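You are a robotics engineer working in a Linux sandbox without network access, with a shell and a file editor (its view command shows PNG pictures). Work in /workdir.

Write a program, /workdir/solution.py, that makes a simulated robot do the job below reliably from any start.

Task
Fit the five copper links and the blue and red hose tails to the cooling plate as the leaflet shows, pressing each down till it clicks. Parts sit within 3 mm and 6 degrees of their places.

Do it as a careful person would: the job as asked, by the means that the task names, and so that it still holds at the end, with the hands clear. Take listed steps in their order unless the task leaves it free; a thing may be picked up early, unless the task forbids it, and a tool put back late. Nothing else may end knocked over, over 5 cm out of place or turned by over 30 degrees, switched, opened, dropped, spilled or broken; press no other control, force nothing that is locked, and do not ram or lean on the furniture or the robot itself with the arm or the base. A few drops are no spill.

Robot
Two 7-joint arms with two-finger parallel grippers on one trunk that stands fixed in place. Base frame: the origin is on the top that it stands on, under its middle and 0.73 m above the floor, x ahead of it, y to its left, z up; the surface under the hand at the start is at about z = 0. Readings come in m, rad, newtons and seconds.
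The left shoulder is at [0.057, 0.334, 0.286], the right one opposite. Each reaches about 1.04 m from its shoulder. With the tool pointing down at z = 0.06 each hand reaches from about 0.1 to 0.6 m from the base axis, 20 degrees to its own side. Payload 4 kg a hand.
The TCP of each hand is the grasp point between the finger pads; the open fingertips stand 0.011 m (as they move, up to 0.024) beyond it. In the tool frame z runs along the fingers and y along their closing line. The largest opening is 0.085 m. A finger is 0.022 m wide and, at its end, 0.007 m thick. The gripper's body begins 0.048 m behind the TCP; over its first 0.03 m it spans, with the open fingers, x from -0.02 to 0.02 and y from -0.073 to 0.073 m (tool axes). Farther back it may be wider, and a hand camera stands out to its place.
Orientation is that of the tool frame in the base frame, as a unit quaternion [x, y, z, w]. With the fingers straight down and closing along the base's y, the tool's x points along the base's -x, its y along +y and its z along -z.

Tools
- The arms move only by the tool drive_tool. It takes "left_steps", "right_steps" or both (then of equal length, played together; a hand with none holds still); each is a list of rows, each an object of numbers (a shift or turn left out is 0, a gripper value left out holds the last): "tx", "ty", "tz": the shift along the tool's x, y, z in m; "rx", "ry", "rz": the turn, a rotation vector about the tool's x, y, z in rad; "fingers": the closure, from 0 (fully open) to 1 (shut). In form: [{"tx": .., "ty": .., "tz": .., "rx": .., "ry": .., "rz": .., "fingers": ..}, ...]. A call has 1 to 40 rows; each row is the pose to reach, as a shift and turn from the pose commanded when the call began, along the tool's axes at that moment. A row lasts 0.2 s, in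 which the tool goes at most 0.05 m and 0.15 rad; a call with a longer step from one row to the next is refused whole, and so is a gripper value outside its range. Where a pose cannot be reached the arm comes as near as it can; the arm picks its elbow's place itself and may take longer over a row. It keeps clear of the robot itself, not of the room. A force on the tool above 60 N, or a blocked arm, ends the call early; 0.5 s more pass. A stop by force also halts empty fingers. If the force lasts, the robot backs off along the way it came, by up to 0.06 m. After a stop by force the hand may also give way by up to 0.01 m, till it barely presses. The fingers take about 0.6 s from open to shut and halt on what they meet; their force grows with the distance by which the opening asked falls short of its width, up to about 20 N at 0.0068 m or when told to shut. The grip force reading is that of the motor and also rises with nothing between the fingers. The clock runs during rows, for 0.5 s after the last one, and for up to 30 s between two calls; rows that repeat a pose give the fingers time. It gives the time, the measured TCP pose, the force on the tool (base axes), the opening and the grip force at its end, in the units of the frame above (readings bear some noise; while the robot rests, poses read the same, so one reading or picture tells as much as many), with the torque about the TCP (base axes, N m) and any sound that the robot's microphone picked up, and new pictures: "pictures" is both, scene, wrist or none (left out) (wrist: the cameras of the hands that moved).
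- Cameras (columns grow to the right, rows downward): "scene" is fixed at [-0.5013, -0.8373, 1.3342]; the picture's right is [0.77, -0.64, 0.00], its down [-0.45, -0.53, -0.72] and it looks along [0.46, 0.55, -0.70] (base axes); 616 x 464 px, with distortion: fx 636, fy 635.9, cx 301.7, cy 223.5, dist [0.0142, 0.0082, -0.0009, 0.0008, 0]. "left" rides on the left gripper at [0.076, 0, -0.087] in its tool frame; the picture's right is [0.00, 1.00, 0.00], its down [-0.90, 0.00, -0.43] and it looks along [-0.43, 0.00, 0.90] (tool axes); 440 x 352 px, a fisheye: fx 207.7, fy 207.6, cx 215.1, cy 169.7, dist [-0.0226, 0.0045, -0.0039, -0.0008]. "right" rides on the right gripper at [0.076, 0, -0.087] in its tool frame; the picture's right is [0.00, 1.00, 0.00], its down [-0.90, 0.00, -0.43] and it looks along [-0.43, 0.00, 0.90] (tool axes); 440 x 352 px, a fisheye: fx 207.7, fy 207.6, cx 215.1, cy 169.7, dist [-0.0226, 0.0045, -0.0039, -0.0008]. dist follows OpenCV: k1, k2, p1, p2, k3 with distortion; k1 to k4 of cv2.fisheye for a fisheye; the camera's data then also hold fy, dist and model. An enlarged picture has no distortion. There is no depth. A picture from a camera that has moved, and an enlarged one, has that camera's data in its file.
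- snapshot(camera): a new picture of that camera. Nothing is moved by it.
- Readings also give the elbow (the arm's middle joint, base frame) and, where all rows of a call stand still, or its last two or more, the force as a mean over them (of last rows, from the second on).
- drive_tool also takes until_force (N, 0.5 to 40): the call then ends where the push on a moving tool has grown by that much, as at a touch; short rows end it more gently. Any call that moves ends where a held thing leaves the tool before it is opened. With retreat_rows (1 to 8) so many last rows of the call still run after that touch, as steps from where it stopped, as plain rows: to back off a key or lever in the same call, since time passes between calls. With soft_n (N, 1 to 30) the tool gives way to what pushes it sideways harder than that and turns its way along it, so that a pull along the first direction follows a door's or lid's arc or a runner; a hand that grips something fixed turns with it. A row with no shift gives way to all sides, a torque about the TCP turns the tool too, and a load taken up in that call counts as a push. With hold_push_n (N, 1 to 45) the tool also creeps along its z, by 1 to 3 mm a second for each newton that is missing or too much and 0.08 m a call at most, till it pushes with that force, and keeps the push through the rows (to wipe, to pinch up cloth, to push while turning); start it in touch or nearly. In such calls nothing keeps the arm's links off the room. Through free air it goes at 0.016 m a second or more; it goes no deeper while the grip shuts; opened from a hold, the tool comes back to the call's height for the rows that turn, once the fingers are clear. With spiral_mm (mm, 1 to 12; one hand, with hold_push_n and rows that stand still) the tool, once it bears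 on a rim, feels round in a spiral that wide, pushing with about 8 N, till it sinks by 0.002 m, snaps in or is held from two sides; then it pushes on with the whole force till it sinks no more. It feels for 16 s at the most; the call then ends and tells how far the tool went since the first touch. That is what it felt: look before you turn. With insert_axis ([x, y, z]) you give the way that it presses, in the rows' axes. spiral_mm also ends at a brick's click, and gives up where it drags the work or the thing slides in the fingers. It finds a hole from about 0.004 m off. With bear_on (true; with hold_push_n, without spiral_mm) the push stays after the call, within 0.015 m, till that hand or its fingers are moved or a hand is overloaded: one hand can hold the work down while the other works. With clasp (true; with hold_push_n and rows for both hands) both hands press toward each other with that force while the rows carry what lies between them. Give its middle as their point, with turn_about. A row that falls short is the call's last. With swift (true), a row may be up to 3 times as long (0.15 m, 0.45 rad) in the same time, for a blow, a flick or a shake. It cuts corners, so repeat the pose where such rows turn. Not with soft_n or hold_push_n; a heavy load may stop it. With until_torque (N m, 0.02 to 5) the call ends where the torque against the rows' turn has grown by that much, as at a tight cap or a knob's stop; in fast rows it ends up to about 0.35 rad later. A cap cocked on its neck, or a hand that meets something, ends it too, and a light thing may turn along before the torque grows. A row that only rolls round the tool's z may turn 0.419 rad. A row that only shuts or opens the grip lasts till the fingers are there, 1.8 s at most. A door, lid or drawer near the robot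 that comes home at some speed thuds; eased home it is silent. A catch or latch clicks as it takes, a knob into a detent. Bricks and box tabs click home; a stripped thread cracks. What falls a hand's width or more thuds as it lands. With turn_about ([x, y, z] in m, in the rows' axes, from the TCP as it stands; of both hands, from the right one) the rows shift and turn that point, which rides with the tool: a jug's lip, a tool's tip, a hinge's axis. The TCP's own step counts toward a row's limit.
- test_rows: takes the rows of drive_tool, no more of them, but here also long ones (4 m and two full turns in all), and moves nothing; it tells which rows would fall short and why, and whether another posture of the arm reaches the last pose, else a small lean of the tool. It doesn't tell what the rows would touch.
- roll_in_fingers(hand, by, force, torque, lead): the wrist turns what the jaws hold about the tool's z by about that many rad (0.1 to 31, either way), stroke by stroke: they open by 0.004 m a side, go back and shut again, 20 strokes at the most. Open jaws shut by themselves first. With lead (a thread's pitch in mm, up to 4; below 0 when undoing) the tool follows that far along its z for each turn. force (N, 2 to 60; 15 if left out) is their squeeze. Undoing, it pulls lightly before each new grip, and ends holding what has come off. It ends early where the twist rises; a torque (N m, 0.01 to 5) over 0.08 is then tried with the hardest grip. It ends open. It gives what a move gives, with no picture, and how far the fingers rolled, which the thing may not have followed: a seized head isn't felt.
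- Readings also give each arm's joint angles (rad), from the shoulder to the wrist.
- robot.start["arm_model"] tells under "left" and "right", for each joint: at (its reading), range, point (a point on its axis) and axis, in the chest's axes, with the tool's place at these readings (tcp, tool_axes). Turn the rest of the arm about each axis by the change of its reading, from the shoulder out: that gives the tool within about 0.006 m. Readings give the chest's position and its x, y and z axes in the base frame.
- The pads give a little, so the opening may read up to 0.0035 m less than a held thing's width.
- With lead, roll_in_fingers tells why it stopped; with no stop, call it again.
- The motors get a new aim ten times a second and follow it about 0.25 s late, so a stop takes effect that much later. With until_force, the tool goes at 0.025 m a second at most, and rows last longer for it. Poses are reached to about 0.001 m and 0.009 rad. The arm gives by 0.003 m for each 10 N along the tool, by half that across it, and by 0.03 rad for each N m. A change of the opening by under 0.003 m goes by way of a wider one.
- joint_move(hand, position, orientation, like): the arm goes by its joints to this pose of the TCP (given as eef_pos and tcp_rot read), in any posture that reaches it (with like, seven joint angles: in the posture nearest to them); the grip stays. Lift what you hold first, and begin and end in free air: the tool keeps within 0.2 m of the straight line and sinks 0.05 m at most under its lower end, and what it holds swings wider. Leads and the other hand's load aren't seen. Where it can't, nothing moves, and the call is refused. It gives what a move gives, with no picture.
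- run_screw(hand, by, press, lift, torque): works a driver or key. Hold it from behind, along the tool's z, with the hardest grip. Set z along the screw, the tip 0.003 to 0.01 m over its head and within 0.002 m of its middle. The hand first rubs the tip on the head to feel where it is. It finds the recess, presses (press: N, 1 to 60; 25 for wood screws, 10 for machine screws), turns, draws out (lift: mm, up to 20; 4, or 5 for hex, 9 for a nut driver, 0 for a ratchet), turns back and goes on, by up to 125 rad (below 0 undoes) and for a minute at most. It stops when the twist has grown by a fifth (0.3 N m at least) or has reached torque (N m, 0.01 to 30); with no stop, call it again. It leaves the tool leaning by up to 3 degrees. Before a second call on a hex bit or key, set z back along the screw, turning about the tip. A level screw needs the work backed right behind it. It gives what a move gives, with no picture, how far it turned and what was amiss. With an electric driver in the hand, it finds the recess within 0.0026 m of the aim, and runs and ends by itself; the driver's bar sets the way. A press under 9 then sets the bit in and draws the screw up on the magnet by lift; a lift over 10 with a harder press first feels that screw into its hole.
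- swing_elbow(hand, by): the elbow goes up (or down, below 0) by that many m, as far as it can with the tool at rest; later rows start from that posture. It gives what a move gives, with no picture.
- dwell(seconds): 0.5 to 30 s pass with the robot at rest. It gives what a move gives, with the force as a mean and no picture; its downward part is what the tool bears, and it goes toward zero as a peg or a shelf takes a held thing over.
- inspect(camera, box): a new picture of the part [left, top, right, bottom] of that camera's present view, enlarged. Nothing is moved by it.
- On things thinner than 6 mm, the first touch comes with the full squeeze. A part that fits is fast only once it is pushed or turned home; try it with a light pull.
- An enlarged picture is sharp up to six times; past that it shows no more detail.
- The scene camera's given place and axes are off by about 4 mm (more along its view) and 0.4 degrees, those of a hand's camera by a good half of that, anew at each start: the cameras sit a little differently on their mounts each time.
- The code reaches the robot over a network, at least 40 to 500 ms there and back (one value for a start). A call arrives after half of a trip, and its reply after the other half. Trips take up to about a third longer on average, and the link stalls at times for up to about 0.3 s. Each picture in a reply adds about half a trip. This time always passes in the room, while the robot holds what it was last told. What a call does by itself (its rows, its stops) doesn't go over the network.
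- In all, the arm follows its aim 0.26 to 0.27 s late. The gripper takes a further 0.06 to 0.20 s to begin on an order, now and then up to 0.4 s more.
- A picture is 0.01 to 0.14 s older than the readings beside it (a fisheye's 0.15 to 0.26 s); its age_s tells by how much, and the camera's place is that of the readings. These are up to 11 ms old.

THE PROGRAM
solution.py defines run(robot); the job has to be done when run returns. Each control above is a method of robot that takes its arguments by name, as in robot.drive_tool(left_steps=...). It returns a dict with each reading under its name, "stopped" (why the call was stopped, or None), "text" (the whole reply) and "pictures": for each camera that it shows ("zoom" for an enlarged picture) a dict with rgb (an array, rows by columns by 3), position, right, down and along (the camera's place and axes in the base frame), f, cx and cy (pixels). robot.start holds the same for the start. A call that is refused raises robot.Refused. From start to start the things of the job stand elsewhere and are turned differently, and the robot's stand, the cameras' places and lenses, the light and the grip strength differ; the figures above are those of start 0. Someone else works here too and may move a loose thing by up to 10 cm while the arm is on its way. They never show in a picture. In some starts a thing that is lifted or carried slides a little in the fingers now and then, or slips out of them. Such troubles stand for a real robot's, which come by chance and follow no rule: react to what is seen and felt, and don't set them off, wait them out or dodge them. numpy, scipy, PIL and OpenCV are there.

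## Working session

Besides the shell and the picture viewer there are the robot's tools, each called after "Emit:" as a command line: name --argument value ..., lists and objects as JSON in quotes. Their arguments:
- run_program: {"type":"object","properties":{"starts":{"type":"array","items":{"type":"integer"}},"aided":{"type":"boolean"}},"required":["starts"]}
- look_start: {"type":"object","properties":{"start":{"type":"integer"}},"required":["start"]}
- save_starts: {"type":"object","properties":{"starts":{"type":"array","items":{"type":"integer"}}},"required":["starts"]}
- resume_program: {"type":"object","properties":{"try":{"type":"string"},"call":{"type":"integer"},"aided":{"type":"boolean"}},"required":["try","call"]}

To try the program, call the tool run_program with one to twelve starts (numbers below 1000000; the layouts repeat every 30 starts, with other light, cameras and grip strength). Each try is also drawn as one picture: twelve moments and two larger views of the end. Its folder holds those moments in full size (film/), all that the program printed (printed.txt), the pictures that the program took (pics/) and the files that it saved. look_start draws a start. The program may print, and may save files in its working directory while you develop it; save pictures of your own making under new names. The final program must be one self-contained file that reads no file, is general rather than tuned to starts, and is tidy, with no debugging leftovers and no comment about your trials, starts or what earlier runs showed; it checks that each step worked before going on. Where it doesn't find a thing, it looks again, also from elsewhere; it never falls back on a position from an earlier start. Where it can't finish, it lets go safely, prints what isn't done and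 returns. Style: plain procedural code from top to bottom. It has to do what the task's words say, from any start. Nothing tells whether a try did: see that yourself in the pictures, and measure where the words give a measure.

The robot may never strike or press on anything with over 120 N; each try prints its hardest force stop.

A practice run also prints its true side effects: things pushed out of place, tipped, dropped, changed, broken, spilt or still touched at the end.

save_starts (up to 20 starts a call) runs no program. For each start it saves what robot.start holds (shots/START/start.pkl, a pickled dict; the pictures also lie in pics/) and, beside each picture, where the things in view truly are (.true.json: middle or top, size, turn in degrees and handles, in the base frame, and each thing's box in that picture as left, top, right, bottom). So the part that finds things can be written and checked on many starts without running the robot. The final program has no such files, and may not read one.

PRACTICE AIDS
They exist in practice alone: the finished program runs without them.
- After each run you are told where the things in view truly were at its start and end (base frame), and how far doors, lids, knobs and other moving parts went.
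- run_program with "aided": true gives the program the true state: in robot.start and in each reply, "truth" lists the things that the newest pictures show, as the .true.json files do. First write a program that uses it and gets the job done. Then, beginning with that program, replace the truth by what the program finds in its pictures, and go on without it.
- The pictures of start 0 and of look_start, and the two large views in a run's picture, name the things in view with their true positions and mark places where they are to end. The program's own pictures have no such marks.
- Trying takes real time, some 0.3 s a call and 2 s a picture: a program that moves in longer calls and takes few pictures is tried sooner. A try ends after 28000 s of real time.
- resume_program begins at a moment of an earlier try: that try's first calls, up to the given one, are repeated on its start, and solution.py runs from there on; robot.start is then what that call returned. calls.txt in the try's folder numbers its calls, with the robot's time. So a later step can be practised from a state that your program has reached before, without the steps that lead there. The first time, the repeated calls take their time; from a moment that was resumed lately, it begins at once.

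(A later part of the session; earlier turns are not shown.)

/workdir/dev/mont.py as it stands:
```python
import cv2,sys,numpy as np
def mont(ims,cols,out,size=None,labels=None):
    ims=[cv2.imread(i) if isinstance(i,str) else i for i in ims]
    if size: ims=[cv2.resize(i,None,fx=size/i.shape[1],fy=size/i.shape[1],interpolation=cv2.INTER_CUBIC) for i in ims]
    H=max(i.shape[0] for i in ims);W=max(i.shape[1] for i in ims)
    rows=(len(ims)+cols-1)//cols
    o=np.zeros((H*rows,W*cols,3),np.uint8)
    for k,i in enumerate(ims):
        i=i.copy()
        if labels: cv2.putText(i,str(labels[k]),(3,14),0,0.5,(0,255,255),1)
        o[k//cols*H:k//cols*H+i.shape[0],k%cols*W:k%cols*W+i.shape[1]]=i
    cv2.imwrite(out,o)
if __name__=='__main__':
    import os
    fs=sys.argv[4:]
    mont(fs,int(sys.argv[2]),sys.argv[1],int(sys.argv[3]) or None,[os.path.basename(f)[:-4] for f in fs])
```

```bash
cd /workdir && cat src/g_plan.py src/h_job.py
```

```text
# ---------------------------------------------------------------- choosing a grip and a place

def make_grips(kind):
    """Ways to hold a part: by a link's bar or a tail's barb from above, or across a socket."""
    ways = []
    for pitch, roll in product(np.radians([0, -15, 15, -28, 28, -42, 42]), np.radians([0, -15, 15, -28, 28])):
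        if kind == "link":
            ways.append(((0, 0, BAR), roll, 0, pitch, 0.02, 2 * TUBE, 2 * abs(pitch) + 3 * abs(roll)))
        elif roll == 0:
            ways += [((0, 0, tips + 0.008 * np.tan(abs(pitch))), 0, 0, pitch, 0, 0.01, 2 * abs(pitch) + extra)
                     for tips, extra in ((0.032, 0), (0.04 - 0.005 * abs(pitch), 2))]
    sockets = (-PITCH / 2, PITCH / 2) if kind == "link" else (0,)
    for x, side, pitch, past in product(sockets, (-1, 1), np.radians([57, 65, 80, 98, 115]), (0.0075, 0.0055)):
        depth = (past - 0.011 * abs(np.cos(pitch))) / np.sin(pitch)
        ways.append(((x, 0, 0.0145), 0, np.pi / 2, side * pitch, depth, 0.0196, 4 - 400 * past))
    grips = []
    for point, roll, spin, pitch, depth, width, cost in ways:
        pose = frame(point, (roll, 0, 0)) @ downward((0, 0, 0), spin) @ frame(turn=(0, pitch, 0))
        for room, extra in ((0.02, 0), (0.009, 1.5)):
            grips.append(SimpleNamespace(pose=backed(pose, fingertip(width) - depth), width=width,
                                         opening=width + room, cost=cost + extra))
    return grips


def spun(kind, pose):
    """The poses in which a part looks the same as in this one."""
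    up = pose[2, :3] + 0.01 * pose[0, :3]
    angles = (0, np.pi) if kind == "link" else np.arctan2(-up[0], up[1]) + np.arange(24) * np.pi / 12
    return np.array([pose @ frame(turn=(0, 0, angle)) for angle in angles])


def surroundings(job, part):
    """Height maps of everything but this part, spread sideways by each of the margins."""
    others = [other for other in job.loose if other is not part]
    heights = relief(placed(KIT_SHAPE, job.plate) + fixed_shape(job) + robot_shape(job) + parts_shape(others))
    sizes = [2 * round(margin / MAP_STEP) + 1 for margin in MARGINS]
    return np.dstack([cv2.dilate(heights, cv2.getStructuringElement(cv2.MORPH_ELLIPSE, (size, size)))
                      for size in sizes])


def pose_costs(job, hand, tools, grip, heights):
    """How awkward each tool pose is for the arm and how tight for the hand; infinite if impossible."""
    out, _, twist = wrist_of(job, hand, tools)
    reach, lean = norm(out, axis=1), np.pi - tilt_of(tools)
    inward = -np.sum(tools[:, :2, 2] * out[:, :2], axis=1) / norm(out[:, :2], axis=1)
    bend = np.arcsin(np.clip(inward, -1, 1)) + np.interp(reach, (0.25, 0.5, 0.72), (0.3, 1, 1.5)) + out[:, 2] / reach
    costs = (2 * ramp(reach, 0.55, 0.72) + 2 * ramp(reach, 0.3, 0.25) + 0.1 * abs(twist)
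             + 3 * ramp(abs(twist), 1.9, 2.8) + 0.5 * lean + 3 * ramp(bend, 1.7, 2.2))
    costs[(reach < 0.254) | (reach > 0.72) | (abs(twist) > 2.8) | (lean > 1.2) | (bend > 2.2) | (out[:, 0] < -0.05)] = np.inf
    for failed in job.failures[hand]:
        costs += 4 * ramp(norm((tools - failed) * (1, 1, 1, 10), axis=(1, 2)), 1.2, 0.2)
    usable = np.isfinite(costs)
    points = hand_points(grip.width, grip.opening)
    points = np.vstack([points, points[::3] - (0, 0, APPROACH / 2), points[::3] - (0, 0, APPROACH)])
    points = points @ tools[usable, :3, :3].transpose(0, 2, 1) + tools[usable, None, :3, 3]
    free = (points[..., 2:] - 0.001 > look_up(heights, MAP_CORNER, MAP_STEP, points)).all(1)
    costs[usable] += MARGIN_COSTS[free.sum(1)]
    return costs


def free_spots(job, heights, near):
    """Open, level places to set a part down, with a cost each."""
    level = cv2.morphologyEx(heights[..., 0], cv2.MORPH_GRADIENT, np.ones((3, 3), np.uint8)) < 0.001
    room = cv2.distanceTransform(level.astype(np.uint8), cv2.DIST_L2, 3) * MAP_STEP
    spots = box(np.arange(0.22, 0.43, 0.02), np.arange(-0.45, 0.46, 0.02), (0,))
    spots[:, 2] = look_up(heights[..., 0], MAP_CORNER, MAP_STEP, spots)
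    room = look_up(room, MAP_CORNER, MAP_STEP, spots)
    costs = 6 * ramp(room, 0.08, 0.04) + 2 * norm(spots - near, axis=1) + 2 * (spots[:, 2] < 0.006)
    costs[(room < 0.042) | (spots[:, 2] > 0.02)] = np.inf
    chosen = []
    while np.isfinite(costs.min()) and len(chosen) < 8:
        best = np.argmin(costs)
        chosen.append((spots[best], costs[best]))
        costs[norm(spots - spots[best], axis=1) < 0.07] = np.inf
    return chosen


def places_for(job, part, aim, seat, heights):
    """Poses that a part may be brought to, and their costs: on its seat, standing or lying."""
    if aim == "seat":
        poses = spun(part.kind, seat)
        return poses, np.zeros(len(poses))
    rests = [np.eye(4)]
    if aim == "lie":
        tilt = 1.71 if part.kind == "link" else 1.6
        rests = [frame((0, 0, 0.0098), (side * tilt, 0, 0)) @ frame((0, 0, -0.018)) for side in (-1, 1)]
    places = [(frame(spot, (0, 0, heading)) @ rest, cost) for spot, cost in free_spots(job, heights, part.pose[:3, 3])
              for heading in np.arange(12) * np.pi / 6 for rest in rests]
    poses, costs = np.reshape([pose for pose, _ in places], (-1, 4, 4)), np.array([cost for _, cost in places])
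    if aim == "lie":
        costs += np.min([grip.cost + pose_costs(job, hand, poses @ frame(turn=(0, 0, spin)) @ grip.pose, grip, heights)
                         for hand in HANDS for spin in (0, np.pi) for grip in GRIPS[part.kind]
                         if 1.1 < slant(grip) < 1.2 and grip.cost < 1.1], axis=0)
    return poses, costs


def slant(grip):
    """Angle between the fingers and the part's sockets."""
    return np.pi - tilt_of(grip.pose)


def suits(grip, aim):
    return {"seat": slant(grip) < 0.55, "stand": slant(grip) < 1.2, "lie": slant(grip) > 0.9}[aim]


def plans_for(job, part, aim, seat):
    """Ways to take a part and bring it to the aim, each with its cost."""
    heights = surroundings(job, part)
    starts, plans = spun(part.kind, part.pose), []
    places, place_costs = places_for(job, part, aim, seat, heights)
    for hand, grip in product(HANDS, GRIPS[part.kind]):
        if not suits(grip, aim) or not len(places):
            continue
        take = pose_costs(job, hand, starts @ grip.pose, grip, heights)
        if np.isfinite(take.min()):
            leave = place_costs + pose_costs(job, hand, places @ grip.pose, grip, heights)
            plans.append(SimpleNamespace(part=part, hand=hand, grip=grip, aim=aim, start=starts[np.argmin(take)],
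                                         place=places[np.argmin(leave)], cost=grip.cost + take.min() + leave.min()))
    return [plan for plan in plans if np.isfinite(plan.cost)]


def best_plan(job, kind, seat):
    """The next move toward seating a part of this kind, or None.

    A part that cannot go straight to its seat is stood up in the open first; one that cannot
    be stood up from where it lies is laid in the open; failing that, a neighbour makes way.
    """
    own = [part for part in job.loose if part.kind == kind]
    on_plate = [part for part in job.loose
                if np.all(abs(apply(inv(job.plate), middle_of(part.pose))[:2]) < (0.06, 0.145))]
    near = [part for part in job.loose if any(0 < norm((part.pose - other.pose)[:3, 3]) < 0.12 for other in own)]
    for parts, aim in [([part for part in on_plate if part.kind == kind], "seat"), (on_plate, "stand"), (on_plate, "lie"),
                       (own, "seat"), (own, "stand"), (own, "lie"), (near, "stand"), (near, "lie")]:
        plans = [plan for part in parts for plan in plans_for(job, part, aim, seat) if plan.cost < 14]
        if plans:
            return min(plans, key=lambda plan: plan.cost)
    return None


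GRIPS = {kind: make_grips(kind) for kind in SHAPES}


# ---------------------------------------------------------------- the job

def carried(pose):
    """A part's pose lifted to the height at which it clears everything on the table."""
    return raised(pose, CARRY - pose[2, 3])


def holds(job, hand, grip):
    return abs(job.state[hand + "_grip_width"] - grip.width) < 0.004


def others_shape(job, part):
    return fixed_shape(job) + parts_shape([other for other in job.loose if other is not part])


def let_go(job, hand, grip):
    set_fingers(job, hand, grip.opening)
    move(job, hand, [backed(tool_pose(job, hand), APPROACH)])


def get_ready(job, plan):
    """Bring the open hand before the part, if the arm can follow the whole plan."""
    hand, grip = plan.hand, plan.grip
    grasp, release = plan.start @ grip.pose, plan.place @ grip.pose
    ready = backed(grasp, APPROACH)
    stops = [ready, grasp, carried(plan.start) @ grip.pose, carried(plan.place) @ grip.pose, release]
    park(job, OTHER[hand])
    if swing(job, hand, cruising(ready)) and within_reach(job, hand, stops, grip.opening):
        if move(job, hand, [ready], grip.opening):
            return True
    job.failures[hand].append(release if within_reach(job, hand, stops[:3], grip.opening) else grasp)
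    return False


def take(job, plan):
    """Check from close by that the part is where it was seen, and grip it; true if it is held."""
    hand, grip, part = plan.hand, plan.grip, plan.part
    view = close_view(job, hand, middle_of(part.pose))
    pose, match = fit_part(job, part.kind, plan.start, [view], others_shape(job, part), trust=0.1)
    dev_fit(job, "before", part.kind, plan.start, pose, match, [view])  # dev
    if match[0] < 0.72 or norm(middle_of(pose) - middle_of(plan.start)) > 0.012:
        return False
    part.pose = plumbed(pose)
    grasp = part.pose @ grip.pose
    if move(job, hand, [backed(grasp, APPROACH - 0.01)]) and creep(job, hand, grasp, 5):
        set_fingers(job, hand, 0)
        if holds(job, hand, grip):
            return True
    job.failures[hand].append(grasp)
    let_go(job, hand, grip)
    return False


def grip_as_seen(job, hand, part, grip):
    """The grip with the part where both cameras see it in the fingers, or None."""
    tool = tool_pose(job, hand)
    guess = tool @ inv(grip.pose)
    views = [close_view(job, side, middle_of(guess)) for side in (hand, OTHER[hand])]
    pose, match = fit_part(job, part.kind, guess, views, others_shape(job, part), blurs=(5, 3, 1.5, 0.7))
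    dev_fit(job, "held", part.kind, guess, pose, match, views)  # dev
    if match.max() < 0.7:
        return None
    return SimpleNamespace(pose=inv(pose) @ tool, width=grip.width, opening=grip.opening)


def press_home(job, hand, grip, seat):
    """Lower the part onto its stubs and press; true if it clicked and withstands a light pull."""
    above = raised(seat @ grip.pose, STUB_TOP - SEAT + 0.002)
    if not (move(job, hand, [raised(above, 0.012)]) and holds(job, hand, grip)):
        return False
    creep(job, hand, above, 4, step=0.003)
    down = (-grip.pose[2, :3]).tolist()
    drive(job, hand, [tool_pose(job, hand)] * 5, hold_push_n=10, spiral_mm=4, insert_axis=down)
    clicked = "snap" in str(job.state.get("heard"))
    dev_seat(job, hand, grip, seat)  # dev
    if not clicked and holds(job, hand, grip):
        creep(job, hand, raised(tool_pose(job, hand), -0.006), 10, step=0.001)
        clicked = "snap" in str(job.state.get("heard"))
    free = creep(job, hand, raised(tool_pose(job, hand), 0.006), 4 if clicked else 9, step=0.001)
    return not free and holds(job, hand, grip)


def set_down(job, hand, part, grip, place):
    """Lower the part till it rests on the surface, and let go."""
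    if move(job, hand, [carried(place) @ grip.pose, raised(place, 0.012) @ grip.pose]):
        creep(job, hand, raised(place, -0.004) @ grip.pose, 2.5, step=0.001)
    part.pose = plumbed(tool_pose(job, hand) @ inv(grip.pose))
    let_go(job, hand, grip)


def put_aside(job, hand, part, grip):
    """Set the held part down in the open, in whatever way its grip allows."""
    heights = surroundings(job, part)
    for aim in ("stand", "lie"):
        places, costs = places_for(job, part, aim, None, heights)
        costs = costs + pose_costs(job, hand, places @ grip.pose, grip, heights)
        if np.isfinite(costs).any():
            return set_down(job, hand, part, grip, places[np.argmin(costs)])
    set_down(job, hand, part, grip, part.pose)


def bring(job, plan):
    """Carry the held part to its planned place; returns "seated", "set down" or "lost"."""
    hand, grip, part = plan.hand, plan.grip, plan.part
    for _ in range(4):
        here = tool_pose(job, hand) @ inv(grip.pose)
        move(job, hand, [carried(here) @ grip.pose, carried(plan.place) @ grip.pose])
        if not holds(job, hand, grip):
            break
        seen = grip_as_seen(job, hand, part, grip)
        if seen is None:
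            continue
        grip = seen
        if plan.aim != "seat":
            set_down(job, hand, part, grip, plan.place)
            return "set down"
        if slant(grip) > 0.7:
            break
        if press_home(job, hand, grip, plan.place):
            let_go(job, hand, grip)
            part.pose = plan.place
            return "seated"
    if holds(job, hand, grip):
        here = tool_pose(job, hand) @ inv(grip.pose)
        move(job, hand, [carried(here) @ grip.pose])
        put_aside(job, hand, part, grip)
        return "set down"
    let_go(job, hand, grip)
    return "lost"


def fit_step(job, kind, seat):
    """Get a part of this kind onto its seat; true if one clicked home."""
    vain_surveys = 0
    for _ in range(30):
        plan = best_plan(job, kind, seat)
        dev_plan(job, plan)  # dev
        if plan is None:
            vain_surveys += 1
            if vain_surveys > 3:
                break
            job.failures = {hand: [] for hand in HANDS}
        elif not get_ready(job, plan):
            continue
        elif take(job, plan):
            outcome = bring(job, plan)
            dev_note(outcome)  # dev
            if outcome == "seated":
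                job.loose = [part for part in job.loose if part is not plan.part]
                job.fitted.append(plan.part)
                return True
            if outcome == "set down":
                continue
        survey(job)
    return False


def run(robot):
    robot = DevRobot(robot)  # dev
    job = SimpleNamespace(robot=robot, state=robot.start, random=np.random.default_rng(0), surveys=0, gain=None,
                          plate=frame((0.3, 0, FACE_HEIGHT)), calibrated=False, loose=[], fitted=[],
                          correction={hand: np.eye(4) for hand in HANDS}, failures={hand: [] for hand in HANDS})
    job.tried = []  # dev
    job.shoulder = {hand: np.add(robot.start["chest position"], robot.start["arm_model"][hand]["point"][1])
                    for hand in HANDS}
    job.mount = {hand: inv(tool_pose(job, hand)) @ given_pose(robot.start["pictures"][hand]) for hand in HANDS}
    survey(job)
    for name, kind, x, y in LEAFLET_STEPS:
        if not fit_step(job, kind, job.plate @ frame((x, y, SEAT))):
            break
    for hand in HANDS:
        park(job, hand)
    missing = [step[0] for step in LEAFLET_STEPS[len(job.fitted):]]
    print("Not done: " + ", ".join(missing) if missing else "All seven parts clicked home.")
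```

```bash
cd /workdir && cat dev/build.py dev/hooks.py dev/lib.py dev/showfit.py dev/t7.py; ls runs/012_start0 | head -50
```

```text
import glob,sys
src=''.join(open(f).read() for f in sorted(glob.glob('/workdir/src/*.py')))
if 'final' in sys.argv:
    src=''.join(l for l in src.splitlines(True) if not l.rstrip().endswith('# dev'))
else:
    src+=open('/workdir/dev/hooks.py').read()
    if len(sys.argv)>1: src+=open(sys.argv[1]).read()
open('/workdir/solution.py','w').write(src)
exec(compile(src,'solution.py','exec'),{})
print(len(src.splitlines()),'lines')

# ------------------------------------------------ dev hooks
import pickle, time, traceback
LOG = None
def dev_note(*a):
    global LOG
    if LOG is None: LOG = open('log.txt', 'w')
    print(*a, file=LOG, flush=True)
def mm(v, d=1): return np.round(np.asarray(v) * 1000, d).tolist()
def deg(v): return np.round(np.degrees(v), 1).tolist()
class DevRobot:
    def __init__(s, r): s.r = r; s.start = r.start; s.Refused = r.Refused; s.n = 0; s.truth = r.start.get('truth'); s.t = 0
    def __getattr__(s, name):
        def call(**kw):
            s.n += 1
            h = kw.get('hand') or kw.get('camera') or ('left' if 'left_steps' in kw else 'right')
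            try: r = getattr(s.r, name)(**kw)
            except s.Refused as e:
                dev_note(f'  ! {s.n} {name} {h} REFUSED {str(e)[:300]}'); raise
            if r.get('truth') is not None: s.truth = r['truth']
            o = {k: v for k, v in kw.items() if k in ('until_force', 'hold_push_n')}
            if h + '_eef_pos' in r and name != 'test_rows':
                s.t = r['time_s']
                dev_note(f"  {'!' if r['stopped'] or r.get('heard') else '.'} {s.n} t{r['time_s']:.0f} {name[:5]} {h[0]} n{len(kw.get(h + '_steps', []))} {o or ''} p{mm(r[h + '_eef_pos'])} w{r[h + '_grip_width']} F{r[h + '_wrist_force']} J{np.round(r[h + '_joint angles'], 1).tolist()} {r.get('heard') or ''} {(r['stopped'] or '')[:150]}")
            elif name == 'test_rows': dev_note(f"  {'!' if 'fall short' in r['text'] else '.'} {s.n} test {h[0]} {r['text'][:300]!r}")
            return r
        return call
def dev_truth(job, kind, pose):
    c = apply(pose, (0, 0, 0.0295 if kind == 'link' else 0.0265))
    T = [t for t in job.robot.truth or [] if (kind in t['name']) and ('link' in t['name'] or 'tail' in t['name'])]
    if not T: return ''
    t = min(T, key=lambda t: norm(c - t['centre']))
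    yaw = (np.degrees(np.arctan2(pose[1, 0], pose[0, 0])) - t['yaw'] + 90) % 180 - 90
    return f"| vs true {mm(c - t['centre'])} yaw {yaw if kind == 'link' else 0:.1f} tilt {deg(tilt_of(pose))}/{t['tilt']}"
def dev_dump(job, name, views, **kw):
    keep = {k: getattr(job, k) for k in ('gain', 'correction', 'plate', 'fitted', 'loose', 'shoulder', 'failures')}
    V = [{k: (v > 0.5 if k == 'clear' else v) for k, v in view.items() if k != 'colours'} for view in views]
    pickle.dump(dict(job=keep, views=V, truth=job.robot.truth, state={k: v for k, v in job.state.items() if k != 'pictures'}, **kw), open(f'{job.robot.n:03d}_{name}.pkl', 'wb'))
def dev_survey(job, views):
    dev_note(f'SURVEY {job.robot.n} t{job.robot.t:.0f} plate', mm(job.plate[:3, 3]), deg(rotvec(job.plate)[2]), np.round(getattr(job, 'calibration', 0), 2), 'false', [round(float(np.median(m)), 2) for k, p, m in job.tried if 0.55 < np.median(m) and not any(q.match == np.median(m) for q in job.loose)])
    dev_note('   ', ' '.join(f'{p.kind[0]}{mm(middle_of(p.pose), 0)}T{np.degrees(tilt_of(p.pose)):.0f}m{p.match:.2f}'.replace('.0,', ',').replace('.0]', ']').replace(' ', '') for p in job.loose))
    job.tried = []
    dev_dump(job, 'survey', views)
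def dev_fit(job, tag, kind, guess, pose, match, views):
    d = inv(guess) @ pose
    dev_note(f' {tag} {job.robot.n}', kind, np.round(match, 2), 'shift', mm(middle_of(d) - (0, 0, 0.03)), 'turn', deg(rotvec(d)), dev_truth(job, kind, pose))
    dev_dump(job, tag, views, kind=kind, guess=guess, pose=pose)
def dev_seat(job, hand, grip, seat):
    p = tool_pose(job, hand) @ inv(grip.pose)
    went = [l for l in job.state['text'].split('\n') if 'since the first' in l]
    dev_note(' seat off', mm((p - seat)[:3, 3]), deg(rotvec(p @ inv(seat))), job.state.get('heard'), went[0][-28:] if went else '')
def dev_plan(job, plan):
    if plan is None: return dev_note('PLAN none')
    g = plan.start @ plan.grip.pose
    dev_note(f'PLAN {job.robot.n} t{job.robot.t:.0f} {plan.part.kind} {mm(middle_of(plan.start), 0)} T{np.degrees(tilt_of(plan.start)):.0f} {plan.hand} {plan.aim} {mm(plan.place[:3, 3], 0)} cost {plan.cost:.1f} slant {np.degrees(slant(plan.grip)):.0f} lean {180 - np.degrees(tilt_of(g)):.0f} tw {wrist_of(job, plan.hand, g)[2]:.1f}/{wrist_of(job, plan.hand, plan.place @ plan.grip.pose)[2]:.1f} open {plan.grip.opening:.3f}')
import glob,pickle,sys,time
for f in sorted(glob.glob('/workdir/src/*.py')): exec(compile(open(f).read(),f,'exec'))
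sys.path.insert(0,'/workdir/dev')
from mont import mont
np.set_printoptions(precision=4,suppress=True,linewidth=160)
def dataset(f,cal=True):
    D=pickle.load(open(f,'rb'))
    for d in D['data']: d['pic']['hand']=d['hand']
    job=SimpleNamespace(correction={h:np.eye(4) for h in HANDS})
    sv=[d['pic'] for d in D['data'] if d['tag']=='survey']
    job.gain={h:white_balance([v for v in sv if v['hand']==h]) for h in HANDS}
    for v in sv: prepare_wide(job,v)
    job.plate=find_plate(job,sv); job.rough=job.plate
    job.ok=calibrate(job,[d['pic'] for d in D['data'] if d['tag']=='plate'])
    return D,job,sv
def true_pose(t):
    """pose from a truth entry; lean direction unknown for leaning parts -> upright guess"""
    kind='link' if 'link' in t['name'] else t['name'].split()[0]
    yaw=np.radians(t['yaw']); tilt=np.radians(t['tilt'])
    R=frame(turn=(0,0,yaw))
    if t['tilt']>60: R=R@frame(turn=(-tilt,0,0))
    h=0.0295 if kind=='link' else 0.0265
    return kind,frame(t['centre'])@R@frame((0,0,-h))
def centre(kind,pose): return apply(pose,(0,0,0.0295 if kind=='link' else 0.0265))
def is_part(t): return 'link' in t['name'] or 'tail' in t['name']
def describe(kind,pose,t):
    yaw=np.degrees(np.arctan2(pose[1,0],pose[0,0])); tilt=np.degrees(np.arccos(np.clip(pose[2,2],-1,1)))
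    return f"d{((centre(kind,pose)-t['centre'])*1000).round(1)} yaw {((yaw-t['yaw']+90)%180-90):5.1f} tilt {tilt:5.1f}/{t['tilt']}"
def overlay(job,view,shape):
    im=np.ascontiguousarray(view['rgb'][...,::-1]).copy()
    d=draw(job,view,shape)
    for c,col in enumerate([(0,255,0),(255,255,0),(255,0,255),(0,255,255)]):
        cs,_=cv2.findContours(np.ascontiguousarray(d[...,c]),cv2.RETR_LIST,cv2.CHAIN_APPROX_NONE)
        cv2.drawContours(im,cs,-1,col,1)
    return im
def load(f):
    D=pickle.load(open(f,'rb')); job=SimpleNamespace(**D['job']); job.random=np.random.default_rng(0); job.tried=[]; job.state=D['state']
    for v in D['views']:
        if v.get('model')=='fisheye': prepare_wide(job,v)
        else: v['colours']=colours(job,v); v['clear']=v['clear'].astype(np.float32)
    return D,job
def panel(job,v,shape,crop=None):
    c=(v['colours'][...,[3,1,0]]*200+v['colours'][...,[2]]*np.array([200,0,200])+55*(1-v['clear'][...,None])).clip(0,255).astype(np.uint8)
    a,b=overlay(job,v,shape),overlay(job,dict(v,rgb=c[...,::-1]),shape)
    return [a,b] if crop is None else [a[crop:-crop,crop:-crop],b[crop:-crop,crop:-crop]]
exec(open('dev/lib.py').read())
ims=[]
for f in sys.argv[1:]:
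    D,job=load(f)
    for v in D['views']: ims+=panel(job,v,placed(SHAPES[D['kind']],D['pose']),60)
mont(ims,4 if len(ims)<=12 else 6 if len(ims)%6==0 else 8,'pics/m1.png',size=320 if len(ims)<=12 else 220)
# offline planning on the true layouts (leaning parts taken as upright, lying ones both ways)
exec(open('dev/lib.py').read())
import json
for s in map(int,sys.argv[1:]) if len(sys.argv)>1 else range(30):
    T=json.load(open(f'shots/{s}/pics/000_scene.true.json'))['things']
    c=[t for t in T if t['name']=='cooling plate'][0]['centre']
    job=SimpleNamespace(plate=frame((c[0],c[1],FACE_HEIGHT)),fitted=[],failures={h:[] for h in HANDS},shoulder={h:np.array([.06,.33*SIDE[h],.286]) for h in HANDS})
    job.loose=[SimpleNamespace(kind=true_pose(t)[0],pose=true_pose(dict(t,tilt=t['tilt']*(t['tilt']>60)))[1],t=t) for t in T if is_part(t) and t['centre'][2]<.2]
    o=[];t0=time.time()
    for p in job.loose:
      p0=p.pose
      for flip in ((0,180) if p.t['tilt']>60 else (0,)):
        if flip: p.pose=true_pose(dict(p.t,yaw=p.t['yaw']+180))[1]
        x,y={'link':(-ROW,0),'blue':(ROW,.115),'red':(ROW,-.115)}[p.kind]
        for aim in('seat','stand','lie'):
            P=sorted(plans_for(job,p,aim,job.plate@frame((x,y,SEAT))),key=lambda p:p.cost)
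            if P: break
        if not P: o.append(f"NONE{p.kind}{p.t['centre'][:2]}{flip}")
        elif aim!='seat' or P[0].cost>2.5: o.append(f"{p.kind[0]}{'*'*(p.t['tilt']>60)}{p.t['centre'][:2]}:{aim} {P[0].hand[0]} c{P[0].cost:.1f} sl{np.degrees(slant(P[0].grip)):.0f}")
      p.pose=p0
    print(s,round(time.time()-t0),' | '.join(o),flush=True)
049_survey.pkl
053_before.pkl
059_held.pkl
070_before.pkl
076_held.pkl
087_before.pkl
093_held.pkl
105_before.pkl
111_held.pkl
119_held.pkl
130_before.pkl
136_held.pkl
148_before.pkl
154_held.pkl
165_before.pkl
172_held.pkl
182_before.pkl
189_held.pkl
198_before.pkl
232_survey.pkl
236_before.pkl
270_survey.pkl
274_before.pkl
280_held.pkl
288_held.pkl
calls.txt
film
film.png
log.txt
pics
printed.txt
solution.py
```

```bash
cd /workdir && grep -v '^  \.' runs/012_start0/log.txt | cut -c1-220
```

```text
SURVEY 49 t106 plate [312.4, 54.7, 48.0] -0.0 [16.    0.21] false [0.56, 0.7]
    l[238,373,41]T0m0.97 l[438,361,41]T0m0.96 l[159,-136,7]T98m0.94 l[469,-183,36]T16m0.94 l[180,31,30]T0m0.93 b[441,-85,42]T0m0.92 r[422,-291,42]T0m0.88
PLAN 49 t106 link [180.0, 31.0, 30.0] T0 left seat [347.0, 101.0, 54.0] cost 0.1 slant 0 lean 0 tw 0.3/0.7 open 0.029
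 before 53 link [0.99] shift [0.3, -0.2, -1.7] turn [-0.1, 0.4, -0.5] | vs true [-0.4, 0.4, -1.8] yaw -0.3 tilt 0.4/0
 held 59 link [0.76 0.95] shift [0.8, 2.5, 1.4] turn [-0.6, 0.5, -4.9] | vs true [0.3, 2.5, -0.5] yaw -5.2 tilt 0.6/1
  ! 62 t145 drive l n5 {'hold_push_n': 10} p[346.0, 100.8, 110.7] w0.0097 F[0.6, 0.6, -0.2] J[0.8, 0.4, 0.2, 2.1, -0.1, 0.7, -0.6] snap stopped in row 5 (left hand): it sank and bears again, or is held from two sides; th
 seat off [0.3, 2.9, -0.1] [-0.0, -0.1, 0.3] snap ouch: [0.0, 0.0021, -0.0007]
  ! 63 t146 drive l n8 {'until_force': 4} p[346.0, 100.8, 110.7] w0.0097 F[0.0, 1.1, 0.8] J[0.8, 0.4, 0.2, 2.1, -0.1, 0.7, -0.6]  stopped in row 3 (left hand): the force on the tool changed by as much as was asked; the c
seated
PLAN 65 t150 link [438.0, 361.0, 41.0] T0 left seat [347.0, 9.0, 54.0] cost 0.2 slant 0 lean 0 tw 0.8/0.8 open 0.029
 before 70 link [0.9] shift [-1.2, 0.2, 0.1] turn [-0.1, 2.2, 0.6] | vs true [0.0, 0.4, -1.7] yaw 0.3 tilt 2.2/0
 held 76 link [0.81 0.97] shift [0.1, 0.7, -0.0] turn [-2.4, -0.1, -1.7] | vs true [-0.4, 0.6, -0.8] yaw -1.5 tilt 2.3/1
  ! 79 t178 drive l n5 {'hold_push_n': 10} p[346.9, 8.9, 112.0] w0.0101 F[0.5, 1.7, 0.0] J[0.7, 0.6, -0.2, 1.8, 0.2, 0.8, -1.0] snap stopped in row 5 (left hand): it sank and bears again, or is held from two sides; the c
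 seat off [0.2, 1.6, -0.2] [-0.4, 0.2, 0.2] snap h: [-0.0005, 0.0023, -0.001]
  ! 80 t179 drive l n8 {'until_force': 4} p[346.9, 8.9, 112.0] w0.0101 F[0.1, 1.1, -1.0] J[0.7, 0.6, -0.2, 1.8, 0.2, 0.8, -1.0]  stopped in row 4 (left hand): the force on the tool changed by as much as was asked; the co
seated
PLAN 82 t182 blue [441.0, -85.0, 42.0] T0 left seat [347.0, 170.0, 54.0] cost 0.3 slant 0 lean 0 tw 0.0/-0.0 open 0.030
 before 87 blue [0.93] shift [0.1, -0.4, 0.1] turn [-0.5, 2.0, -0.1] | vs true [-0.1, 0.2, 0.1] yaw 0.0 tilt 2.0/0
 held 93 blue [0.8  0.95] shift [2.4, -1.9, 0.4] turn [3.5, 5.1, 0.1] | vs true [0.4, -1.5, 0.9] yaw 0.0 tilt 6.3/0
  ! 96 t211 drive l n5 {'hold_push_n': 10} p[344.9, 173.1, 109.2] w0.0107 F[-0.4, -3.1, 0.5] J[0.8, 0.3, 0.4, 2.3, -0.4, 0.5, 0.5] snap stopped in row 5 (left hand): it sank and bears again, or is held from two sides; th
 seat off [1.1, -1.3, 0.4] [0.6, -0.4, -0.2] snap : [0.0007, -0.0018, -0.0026]
  ! 97 t212 drive l n8 {'until_force': 4} p[344.9, 173.0, 109.2] w0.0107 F[-0.3, -0.9, 0.7] J[0.8, 0.3, 0.4, 2.3, -0.4, 0.5, 0.5]  stopped in row 4 (left hand): the force on the tool changed by as much as was asked; the 
seated
PLAN 99 t216 red [422.0, -291.0, 42.0] T0 right seat [347.0, -60.0, 54.0] cost 0.0 slant 0 lean 0 tw -0.1/0.0 open 0.030
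 before 105 red [0.97] shift [-0.5, -0.1, -0.0] turn [-0.4, 1.9, -0.0] | vs true [0.1, -0.6, 0.7] yaw 0.0 tilt 2.0/0
 held 111 red [0.78 0.93] shift [1.5, 1.6, -0.5] turn [-4.6, 5.5, -1.3] | vs true [-0.9, 2.1, 0.7] yaw 0.0 tilt 7.0/0
  ! 114 t250 drive r n5 {'hold_push_n': 10} p[347.3, -65.1, 112.0] w0.0104 F[-1.1, 0.7, 1.3] J[0.5, 0.4, -0.3, 2.1, 0.1, 0.6, 0.0]  stopped in row 5 (right hand): it sank and bears again, or is held from two sides; the c
 seat off [1.1, 0.7, 2.3] [0.0, -0.2, -0.1] None : [0.0006, -0.0004, -0.0171]
  ! 115 t252 drive r n8 {'until_force': 10} p[347.4, -65.0, 111.7] w0.0104 F[-0.4, 0.8, -0.5] J[0.5, 0.4, -0.3, 2.1, 0.1, 0.6, 0.0]  stopped in row 7 (right hand): the force on the tool changed by as much as was asked; t
 held 119 red [0.77 0.93] shift [-0.7, 0.0, -0.1] turn [0.0, 2.0, 1.5] | vs true [-0.8, 1.9, 1.0] yaw 0.0 tilt 1.9/5
  ! 122 t265 drive r n5 {'hold_push_n': 10} p[346.0, -64.0, 110.5] w0.0104 F[-0.5, 1.4, -0.2] J[0.5, 0.4, -0.3, 2.1, 0.1, 0.5, -0.0] snap stopped in row 5 (right hand): it sank and bears again, or is held from two sides;
 seat off [0.9, 1.1, 0.8] [-0.9, -1.1, 0.3] snap h: [0.0003, 0.0021, -0.0041]
  ! 123 t266 drive r n8 {'until_force': 4} p[346.0, -64.0, 110.5] w0.0104 F[-0.8, 1.3, -0.3] J[0.5, 0.4, -0.3, 2.1, 0.1, 0.5, -0.0]  stopped in row 3 (right hand): the force on the tool changed by as much as was asked; t
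seated
PLAN 125 t270 link [469.0, -183.0, 36.0] T16 right seat [278.0, 147.0, 54.0] cost 1.5 slant 28 lean 12 tw -0.4/-1.4 open 0.029
 before 130 link [0.98] shift [-0.7, -3.9, 0.0] turn [6.2, -0.6, -0.1] | vs true [-0.7, -0.6, -1.0] yaw -0.4 tilt 16.2/16
 held 136 link [0.8  0.96] shift [0.1, -0.3, -5.6] turn [-3.4, -3.3, 0.0] | vs true [-0.5, 0.1, -1.0] yaw 0.4 tilt 4.9/4
  ! 139 t297 drive r n5 {'hold_push_n': 10} p[279.0, 146.5, 117.0] w0.0098 F[0.9, -0.1, 1.2] J[1.4, 0.7, -0.0, 1.7, 0.6, 0.8, -1.9] snap stopped in row 5 (right hand): it sank and bears again, or is held from two sides; 
 seat off [1.3, -0.2, -0.4] [-1.6, -0.3, -0.3] snap ch: [0.0004, 0.0019, -0.001]
  ! 140 t299 drive r n8 {'until_force': 4} p[279.0, 146.5, 117.0] w0.0098 F[-0.6, -0.2, -1.4] J[1.4, 0.7, -0.0, 1.7, 0.6, 0.8, -1.9]  stopped in row 4 (right hand): the force on the tool changed by as much as was asked; 
seated
PLAN 142 t302 link [238.0, 373.0, 41.0] T0 left seat [278.0, 55.0, 54.0] cost 1.6 slant 28 lean 28 tw 0.4/0.6 open 0.029
 before 148 link [0.99] shift [-1.4, -0.3, 0.4] turn [0.0, -1.1, -0.3] | vs true [-0.5, 0.2, -0.9] yaw -0.5 tilt 1.1/0
 held 154 link [0.95 0.95] shift [-1.0, 0.8, -0.7] turn [-0.7, 1.1, -0.1] | vs true [-1.2, 0.7, -0.6] yaw -0.1 tilt 1.0/0
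  ! 157 t338 drive l n5 {'hold_push_n': 10} p[280.9, 54.9, 112.3] w0.0096 F[1.0, 0.3, 0.9] J[0.3, 0.7, -0.6, 1.8, 0.0, 1.1, -0.8] snap stopped in row 5 (left hand): it sank and bears again, or is held from two sides; the
 seat off [0.1, 1.4, -0.2] [0.1, 0.2, 0.0] snap h: [0.0005, 0.0011, -0.0005]
  ! 158 t339 drive l n8 {'until_force': 4} p[280.9, 54.9, 112.3] w0.0096 F[-0.3, 0.2, -1.5] J[0.3, 0.7, -0.6, 1.8, 0.0, 1.1, -0.8]  stopped in row 3 (left hand): the force on the tool changed by as much as was asked; the
seated
PLAN 160 t342 link [159.0, -136.0, 7.0] T98 left lie [285.0, -199.0, 24.0] cost 3.0 slant 98 lean 0 tw 1.5/-1.5 open 0.040
 before 165 link [0.89] shift [0.2, -0.3, 0.9] turn [-0.3, -0.4, -0.3] | vs true [-1.5, 0.3, -2.1] yaw -0.2 tilt 97.8/98
 held 172 link [0.9  0.98] shift [0.5, 0.6, -2.9] turn [-0.2, -0.0, 0.5] | vs true [-1.3, 0.2, -0.6] yaw -0.2 tilt 98.1/98
  ! 174 t374 drive l n17 {'until_force': 2.5} p[288.9, -170.7, 39.4] w0.0188 F[0.3, -0.2, 0.5] J[0.9, 0.9, -0.3, 1.5, 0.4, 0.8, 1.2]  stopped in row 14 (left hand): the force on the tool changed by as much as was asked; 
set down
PLAN 176 t377 link [311.0, -184.0, 21.0] T98 right stand [300.0, -190.0, 11.0] cost 2.6 slant 57 lean 41 tw 0.0/2.0 open 0.040
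 before 182 link [0.97] shift [0.6, -0.0, -0.5] turn [-0.4, 0.1, -0.1] | vs true [-1.6, -1.1, -0.2] yaw -0.3 tilt 98.3/98
 held 189 link [0.95 0.92] shift [-0.1, 0.5, 2.0] turn [1.5, 1.2, 0.4] | vs true [-0.8, 0.7, 0.2] yaw 0.3 tilt 1.9/1
  ! 191 t413 drive r n18 {'until_force': 2.5} p[323.5, -208.9, 37.8] w0.0188 F[0.5, 0.5, 0.4] J[-1.0, 1.2, -0.7, 2.3, -0.6, 0.3, 2.6]  stopped in row 15 (right hand): the force on the tool changed by as much as was asked
set down
PLAN 193 t417 link [301.0, -190.0, 42.0] T0 right seat [278.0, -37.0, 54.0] cost 0.3 slant 0 lean 0 tw -0.5/-0.9 open 0.029
 before 198 link [0.99] shift [-0.3, -1.3, -1.3] turn [-0.1, 0.5, -0.2] | vs true [-0.8, 0.0, -1.4] yaw -0.4 tilt 0.5/0
  ! 202 t440 drive r n16  p[299.9, -190.9, 185.7] w0.0 F[-0.5, -0.2, 0.1] J[0.3, 0.1, -0.2, 2.2, 0.0, 0.8, -0.6]  stopped in row 7 (right hand): the held thing left the tool; the commanded pose is now the measured one
lost
SURVEY 232 t489 plate [312.4, 54.7, 48.0] -0.0 [16.    0.21] false []
    l[300,-191,42]T0m0.96
PLAN 232 t489 link [300.0, -191.0, 42.0] T0 right seat [278.0, -37.0, 54.0] cost 0.4 slant 0 lean 0 tw -0.5/-0.9 open 0.029
 before 236 link [0.99] shift [-0.6, -0.2, -0.6] turn [-0.1, 0.3, -0.7] | vs true [-0.1, -0.5, -1.3] yaw -0.0 tilt 0.3/0
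  ! 240 t518 drive r n16  p[297.5, -191.6, 187.1] w0.0 F[-0.1, -0.7, 1.0] J[0.3, 0.1, -0.2, 2.2, 0.0, 0.8, -0.6]  stopped in row 7 (right hand): the held thing left the tool; the commanded pose is now the measured one
lost
SURVEY 270 t568 plate [312.4, 54.7, 48.0] -0.0 [16.    0.21] false [0.63, 0.56, 0.55]
    l[302,-195,42]T0m0.96
PLAN 270 t568 link [302.0, -195.0, 42.0] T0 right seat [278.0, -37.0, 54.0] cost 0.4 slant 0 lean 0 tw -0.6/-0.9 open 0.029
 before 274 link [0.99] shift [-0.8, -0.5, -0.7] turn [-0.1, 0.3, -0.2] | vs true [-0.3, -0.3, -1.2] yaw 0.3 tilt 0.3/0
 held 280 link [0.86 0.91] shift [1.9, 3.8, 2.0] turn [-0.4, 3.2, -10.1] | vs true [0.5, 3.3, 0.7] yaw -10.0 tilt 3.6/0
 seat off [0.5, 0.9, -5.6] [-0.0, 0.5, 1.4] None : [-0.0003, -0.0004, -0.002]
  ! 284 t619 drive r n8 {'until_force': 10} p[275.2, -41.9, 104.0] w0.0095 F[-0.2, -0.3, -1.6] J[0.7, 0.4, -0.3, 2.1, 0.3, 0.6, -1.0]  stopped in row 6 (right hand): the force on the tool changed by as much as was asked;
 held 288 link [0.84 0.93] shift [-1.3, -3.0, 0.5] turn [-1.1, 0.9, 7.3] | vs true [-0.7, 1.3, 0.3] yaw -3.4 tilt 2.0/0
  ! 291 t632 drive r n5 {'hold_push_n': 10} p[277.2, -37.3, 110.0] w0.0095 F[-0.2, 0.2, -0.1] J[0.8, 0.4, -0.2, 2.1, 0.3, 0.6, -1.2] snap stopped in row 5 (right hand): it sank and bears again, or is held from two sides;
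 seat off [1.4, 1.4, 0.6] [-0.2, -0.4, -0.1] snap ouch: [0.0, 0.0013, -0.0008]
  ! 292 t633 drive r n8 {'until_force': 4} p[277.2, -37.3, 110.0] w0.0095 F[0.1, 0.6, -0.1] J[0.8, 0.4, -0.2, 2.1, 0.3, 0.6, -1.2]  stopped in row 3 (right hand): the force on the tool changed by as much as was asked; th
seated
```

```bash
cd /workdir && grep -E '^  [.!] (19[4-9]|20[0-4]|23[3-9]|24[0-2]|27[1-9]) ' runs/012_start0/log.txt | cut -c1-170; cat runs/012_start0/printed.txt | tail -5; grep -n -E '^ *(20[0-3]|24[01])\b' runs/012_start0/calls.txt | cut -c1-300
```

```text
  . 194 t419 drive r n9  p[322.5, -260.0, 209.8] w0.0397 F[-0.6, 0.8, -0.3] J[-1.2, 0.6, -0.8, 2.2, -0.6, 1.0, 2.4]  
  . 195 t429 joint r n0  p[300.5, -189.8, 209.9] w0.0397 F[-0.3, 0.0, 0.4] J[0.2, 0.1, -0.3, 2.1, 0.0, 0.9, -0.6]  
  . 196 test r 'every row is in reach'
  . 197 t431 drive r n8  p[298.7, -189.6, 131.0] w0.0301 F[0.7, -0.2, -0.6] J[0.3, 0.2, -0.2, 2.3, 0.1, 0.6, -0.6]  
  . 199 t433 drive r n6  p[301.1, -190.4, 118.9] w0.0301 F[-0.8, -0.3, -0.7] J[0.3, 0.3, -0.2, 2.3, 0.1, 0.6, -0.6]  
  . 200 t436 drive r n11 {'until_force': 5} p[300.8, -190.6, 70.1] w0.0301 F[0.1, -0.4, 0.8] J[0.4, 0.4, -0.2, 2.4, 0.2, 0.4, -0.7]  
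  . 201 t438 drive r n3  p[300.9, -190.6, 70.0] w0.0094 F[-0.2, 0.5, -0.1] J[0.4, 0.4, -0.2, 2.4, 0.2, 0.4, -0.7]  
  ! 202 t440 drive r n16  p[299.9, -190.9, 185.7] w0.0 F[-0.5, -0.2, 0.1] J[0.3, 0.1, -0.2, 2.2, 0.0, 0.8, -0.6]  stopped in row 7 (right hand): the held thing left the t
  . 203 t441 drive r n3  p[300.0, -191.0, 185.7] w0.0299 F[0.1, -0.7, -0.5] J[0.3, 0.1, -0.2, 2.2, 0.0, 0.8, -0.6]  
  . 204 t443 drive r n7  p[300.7, -190.9, 245.0] w0.0299 F[-0.2, 0.0, -0.2] J[0.3, 0.0, -0.2, 2.1, 0.0, 1.1, -0.5]  
  . 233 t507 joint r n0  p[300.2, -191.1, 209.7] w0.0849 F[0.8, 0.2, 0.4] J[0.3, 0.1, -0.2, 2.1, 0.0, 0.9, -0.5]  
  . 234 test r 'every row is in reach'
  . 235 t510 drive r n8  p[300.0, -191.5, 130.5] w0.0296 F[-0.1, 0.9, 0.1] J[0.3, 0.2, -0.2, 2.3, 0.1, 0.6, -0.6]  
  . 237 t512 drive r n6  p[298.5, -191.4, 120.1] w0.0296 F[0.2, -0.2, -0.1] J[0.3, 0.3, -0.2, 2.3, 0.1, 0.6, -0.7]  
  . 238 t515 drive r n12 {'until_force': 5} p[297.8, -191.8, 69.1] w0.0296 F[-0.2, -0.2, -0.2] J[0.4, 0.4, -0.2, 2.4, 0.2, 0.4, -0.7]  
  . 239 t516 drive r n3  p[297.9, -191.7, 69.2] w0.0094 F[0.1, 0.7, -0.3] J[0.4, 0.4, -0.2, 2.4, 0.2, 0.4, -0.7]  
  ! 240 t518 drive r n16  p[297.5, -191.6, 187.1] w0.0 F[-0.1, -0.7, 1.0] J[0.3, 0.1, -0.2, 2.2, 0.0, 0.8, -0.6]  stopped in row 7 (right hand): the held thing left the t
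  . 241 t520 drive r n3  p[297.5, -191.5, 187.1] w0.03 F[0.7, 0.4, 0.9] J[0.3, 0.1, -0.2, 2.2, 0.0, 0.8, -0.6]  
  . 242 t522 drive r n7  p[297.5, -190.8, 246.7] w0.03 F[-0.5, 0.2, -0.1] J[0.3, 0.0, -0.2, 2.1, -0.0, 1.1, -0.5]  
  . 271 t581 joint r n0  p[301.7, -194.4, 210.4] w0.085 F[0.2, -1.0, -0.4] J[0.3, 0.1, -0.3, 2.1, 0.0, 0.9, -0.6]  
  . 272 test r 'every row is in reach'
  . 273 t584 drive r n8  p[301.5, -194.3, 130.5] w0.0295 F[0.2, -0.5, 0.5] J[0.3, 0.2, -0.2, 2.3, 0.1, 0.6, -0.6]  
  . 275 t586 drive r n6  p[300.9, -196.2, 119.8] w0.0295 F[-0.8, -0.5, -0.3] J[0.3, 0.3, -0.2, 2.3, 0.1, 0.6, -0.6]  
  . 276 t588 drive r n11 {'until_force': 5} p[299.5, -195.0, 69.4] w0.0295 F[-1.1, -0.2, 0.9] J[0.4, 0.4, -0.1, 2.4, 0.2, 0.4, -0.7]  
  . 277 t590 drive r n3  p[299.5, -194.9, 69.5] w0.0095 F[0.4, 1.0, 0.9] J[0.4, 0.4, -0.1, 2.4, 0.2, 0.4, -0.7]  
  . 278 t594 drive r n16  p[279.8, -36.4, 188.7] w0.0095 F[0.8, 0.0, -0.9] J[0.7, 0.3, -0.3, 1.9, 0.1, 0.9, -1.1]  
All seven parts clicked home.
200:200 435.9 s drive_tool
201:201 437.5 s drive_tool
202:202 439.5 s drive_tool
203:203 441.1 s drive_tool
240:240 518.1 s drive_tool
241:241 519.7 s drive_tool
```

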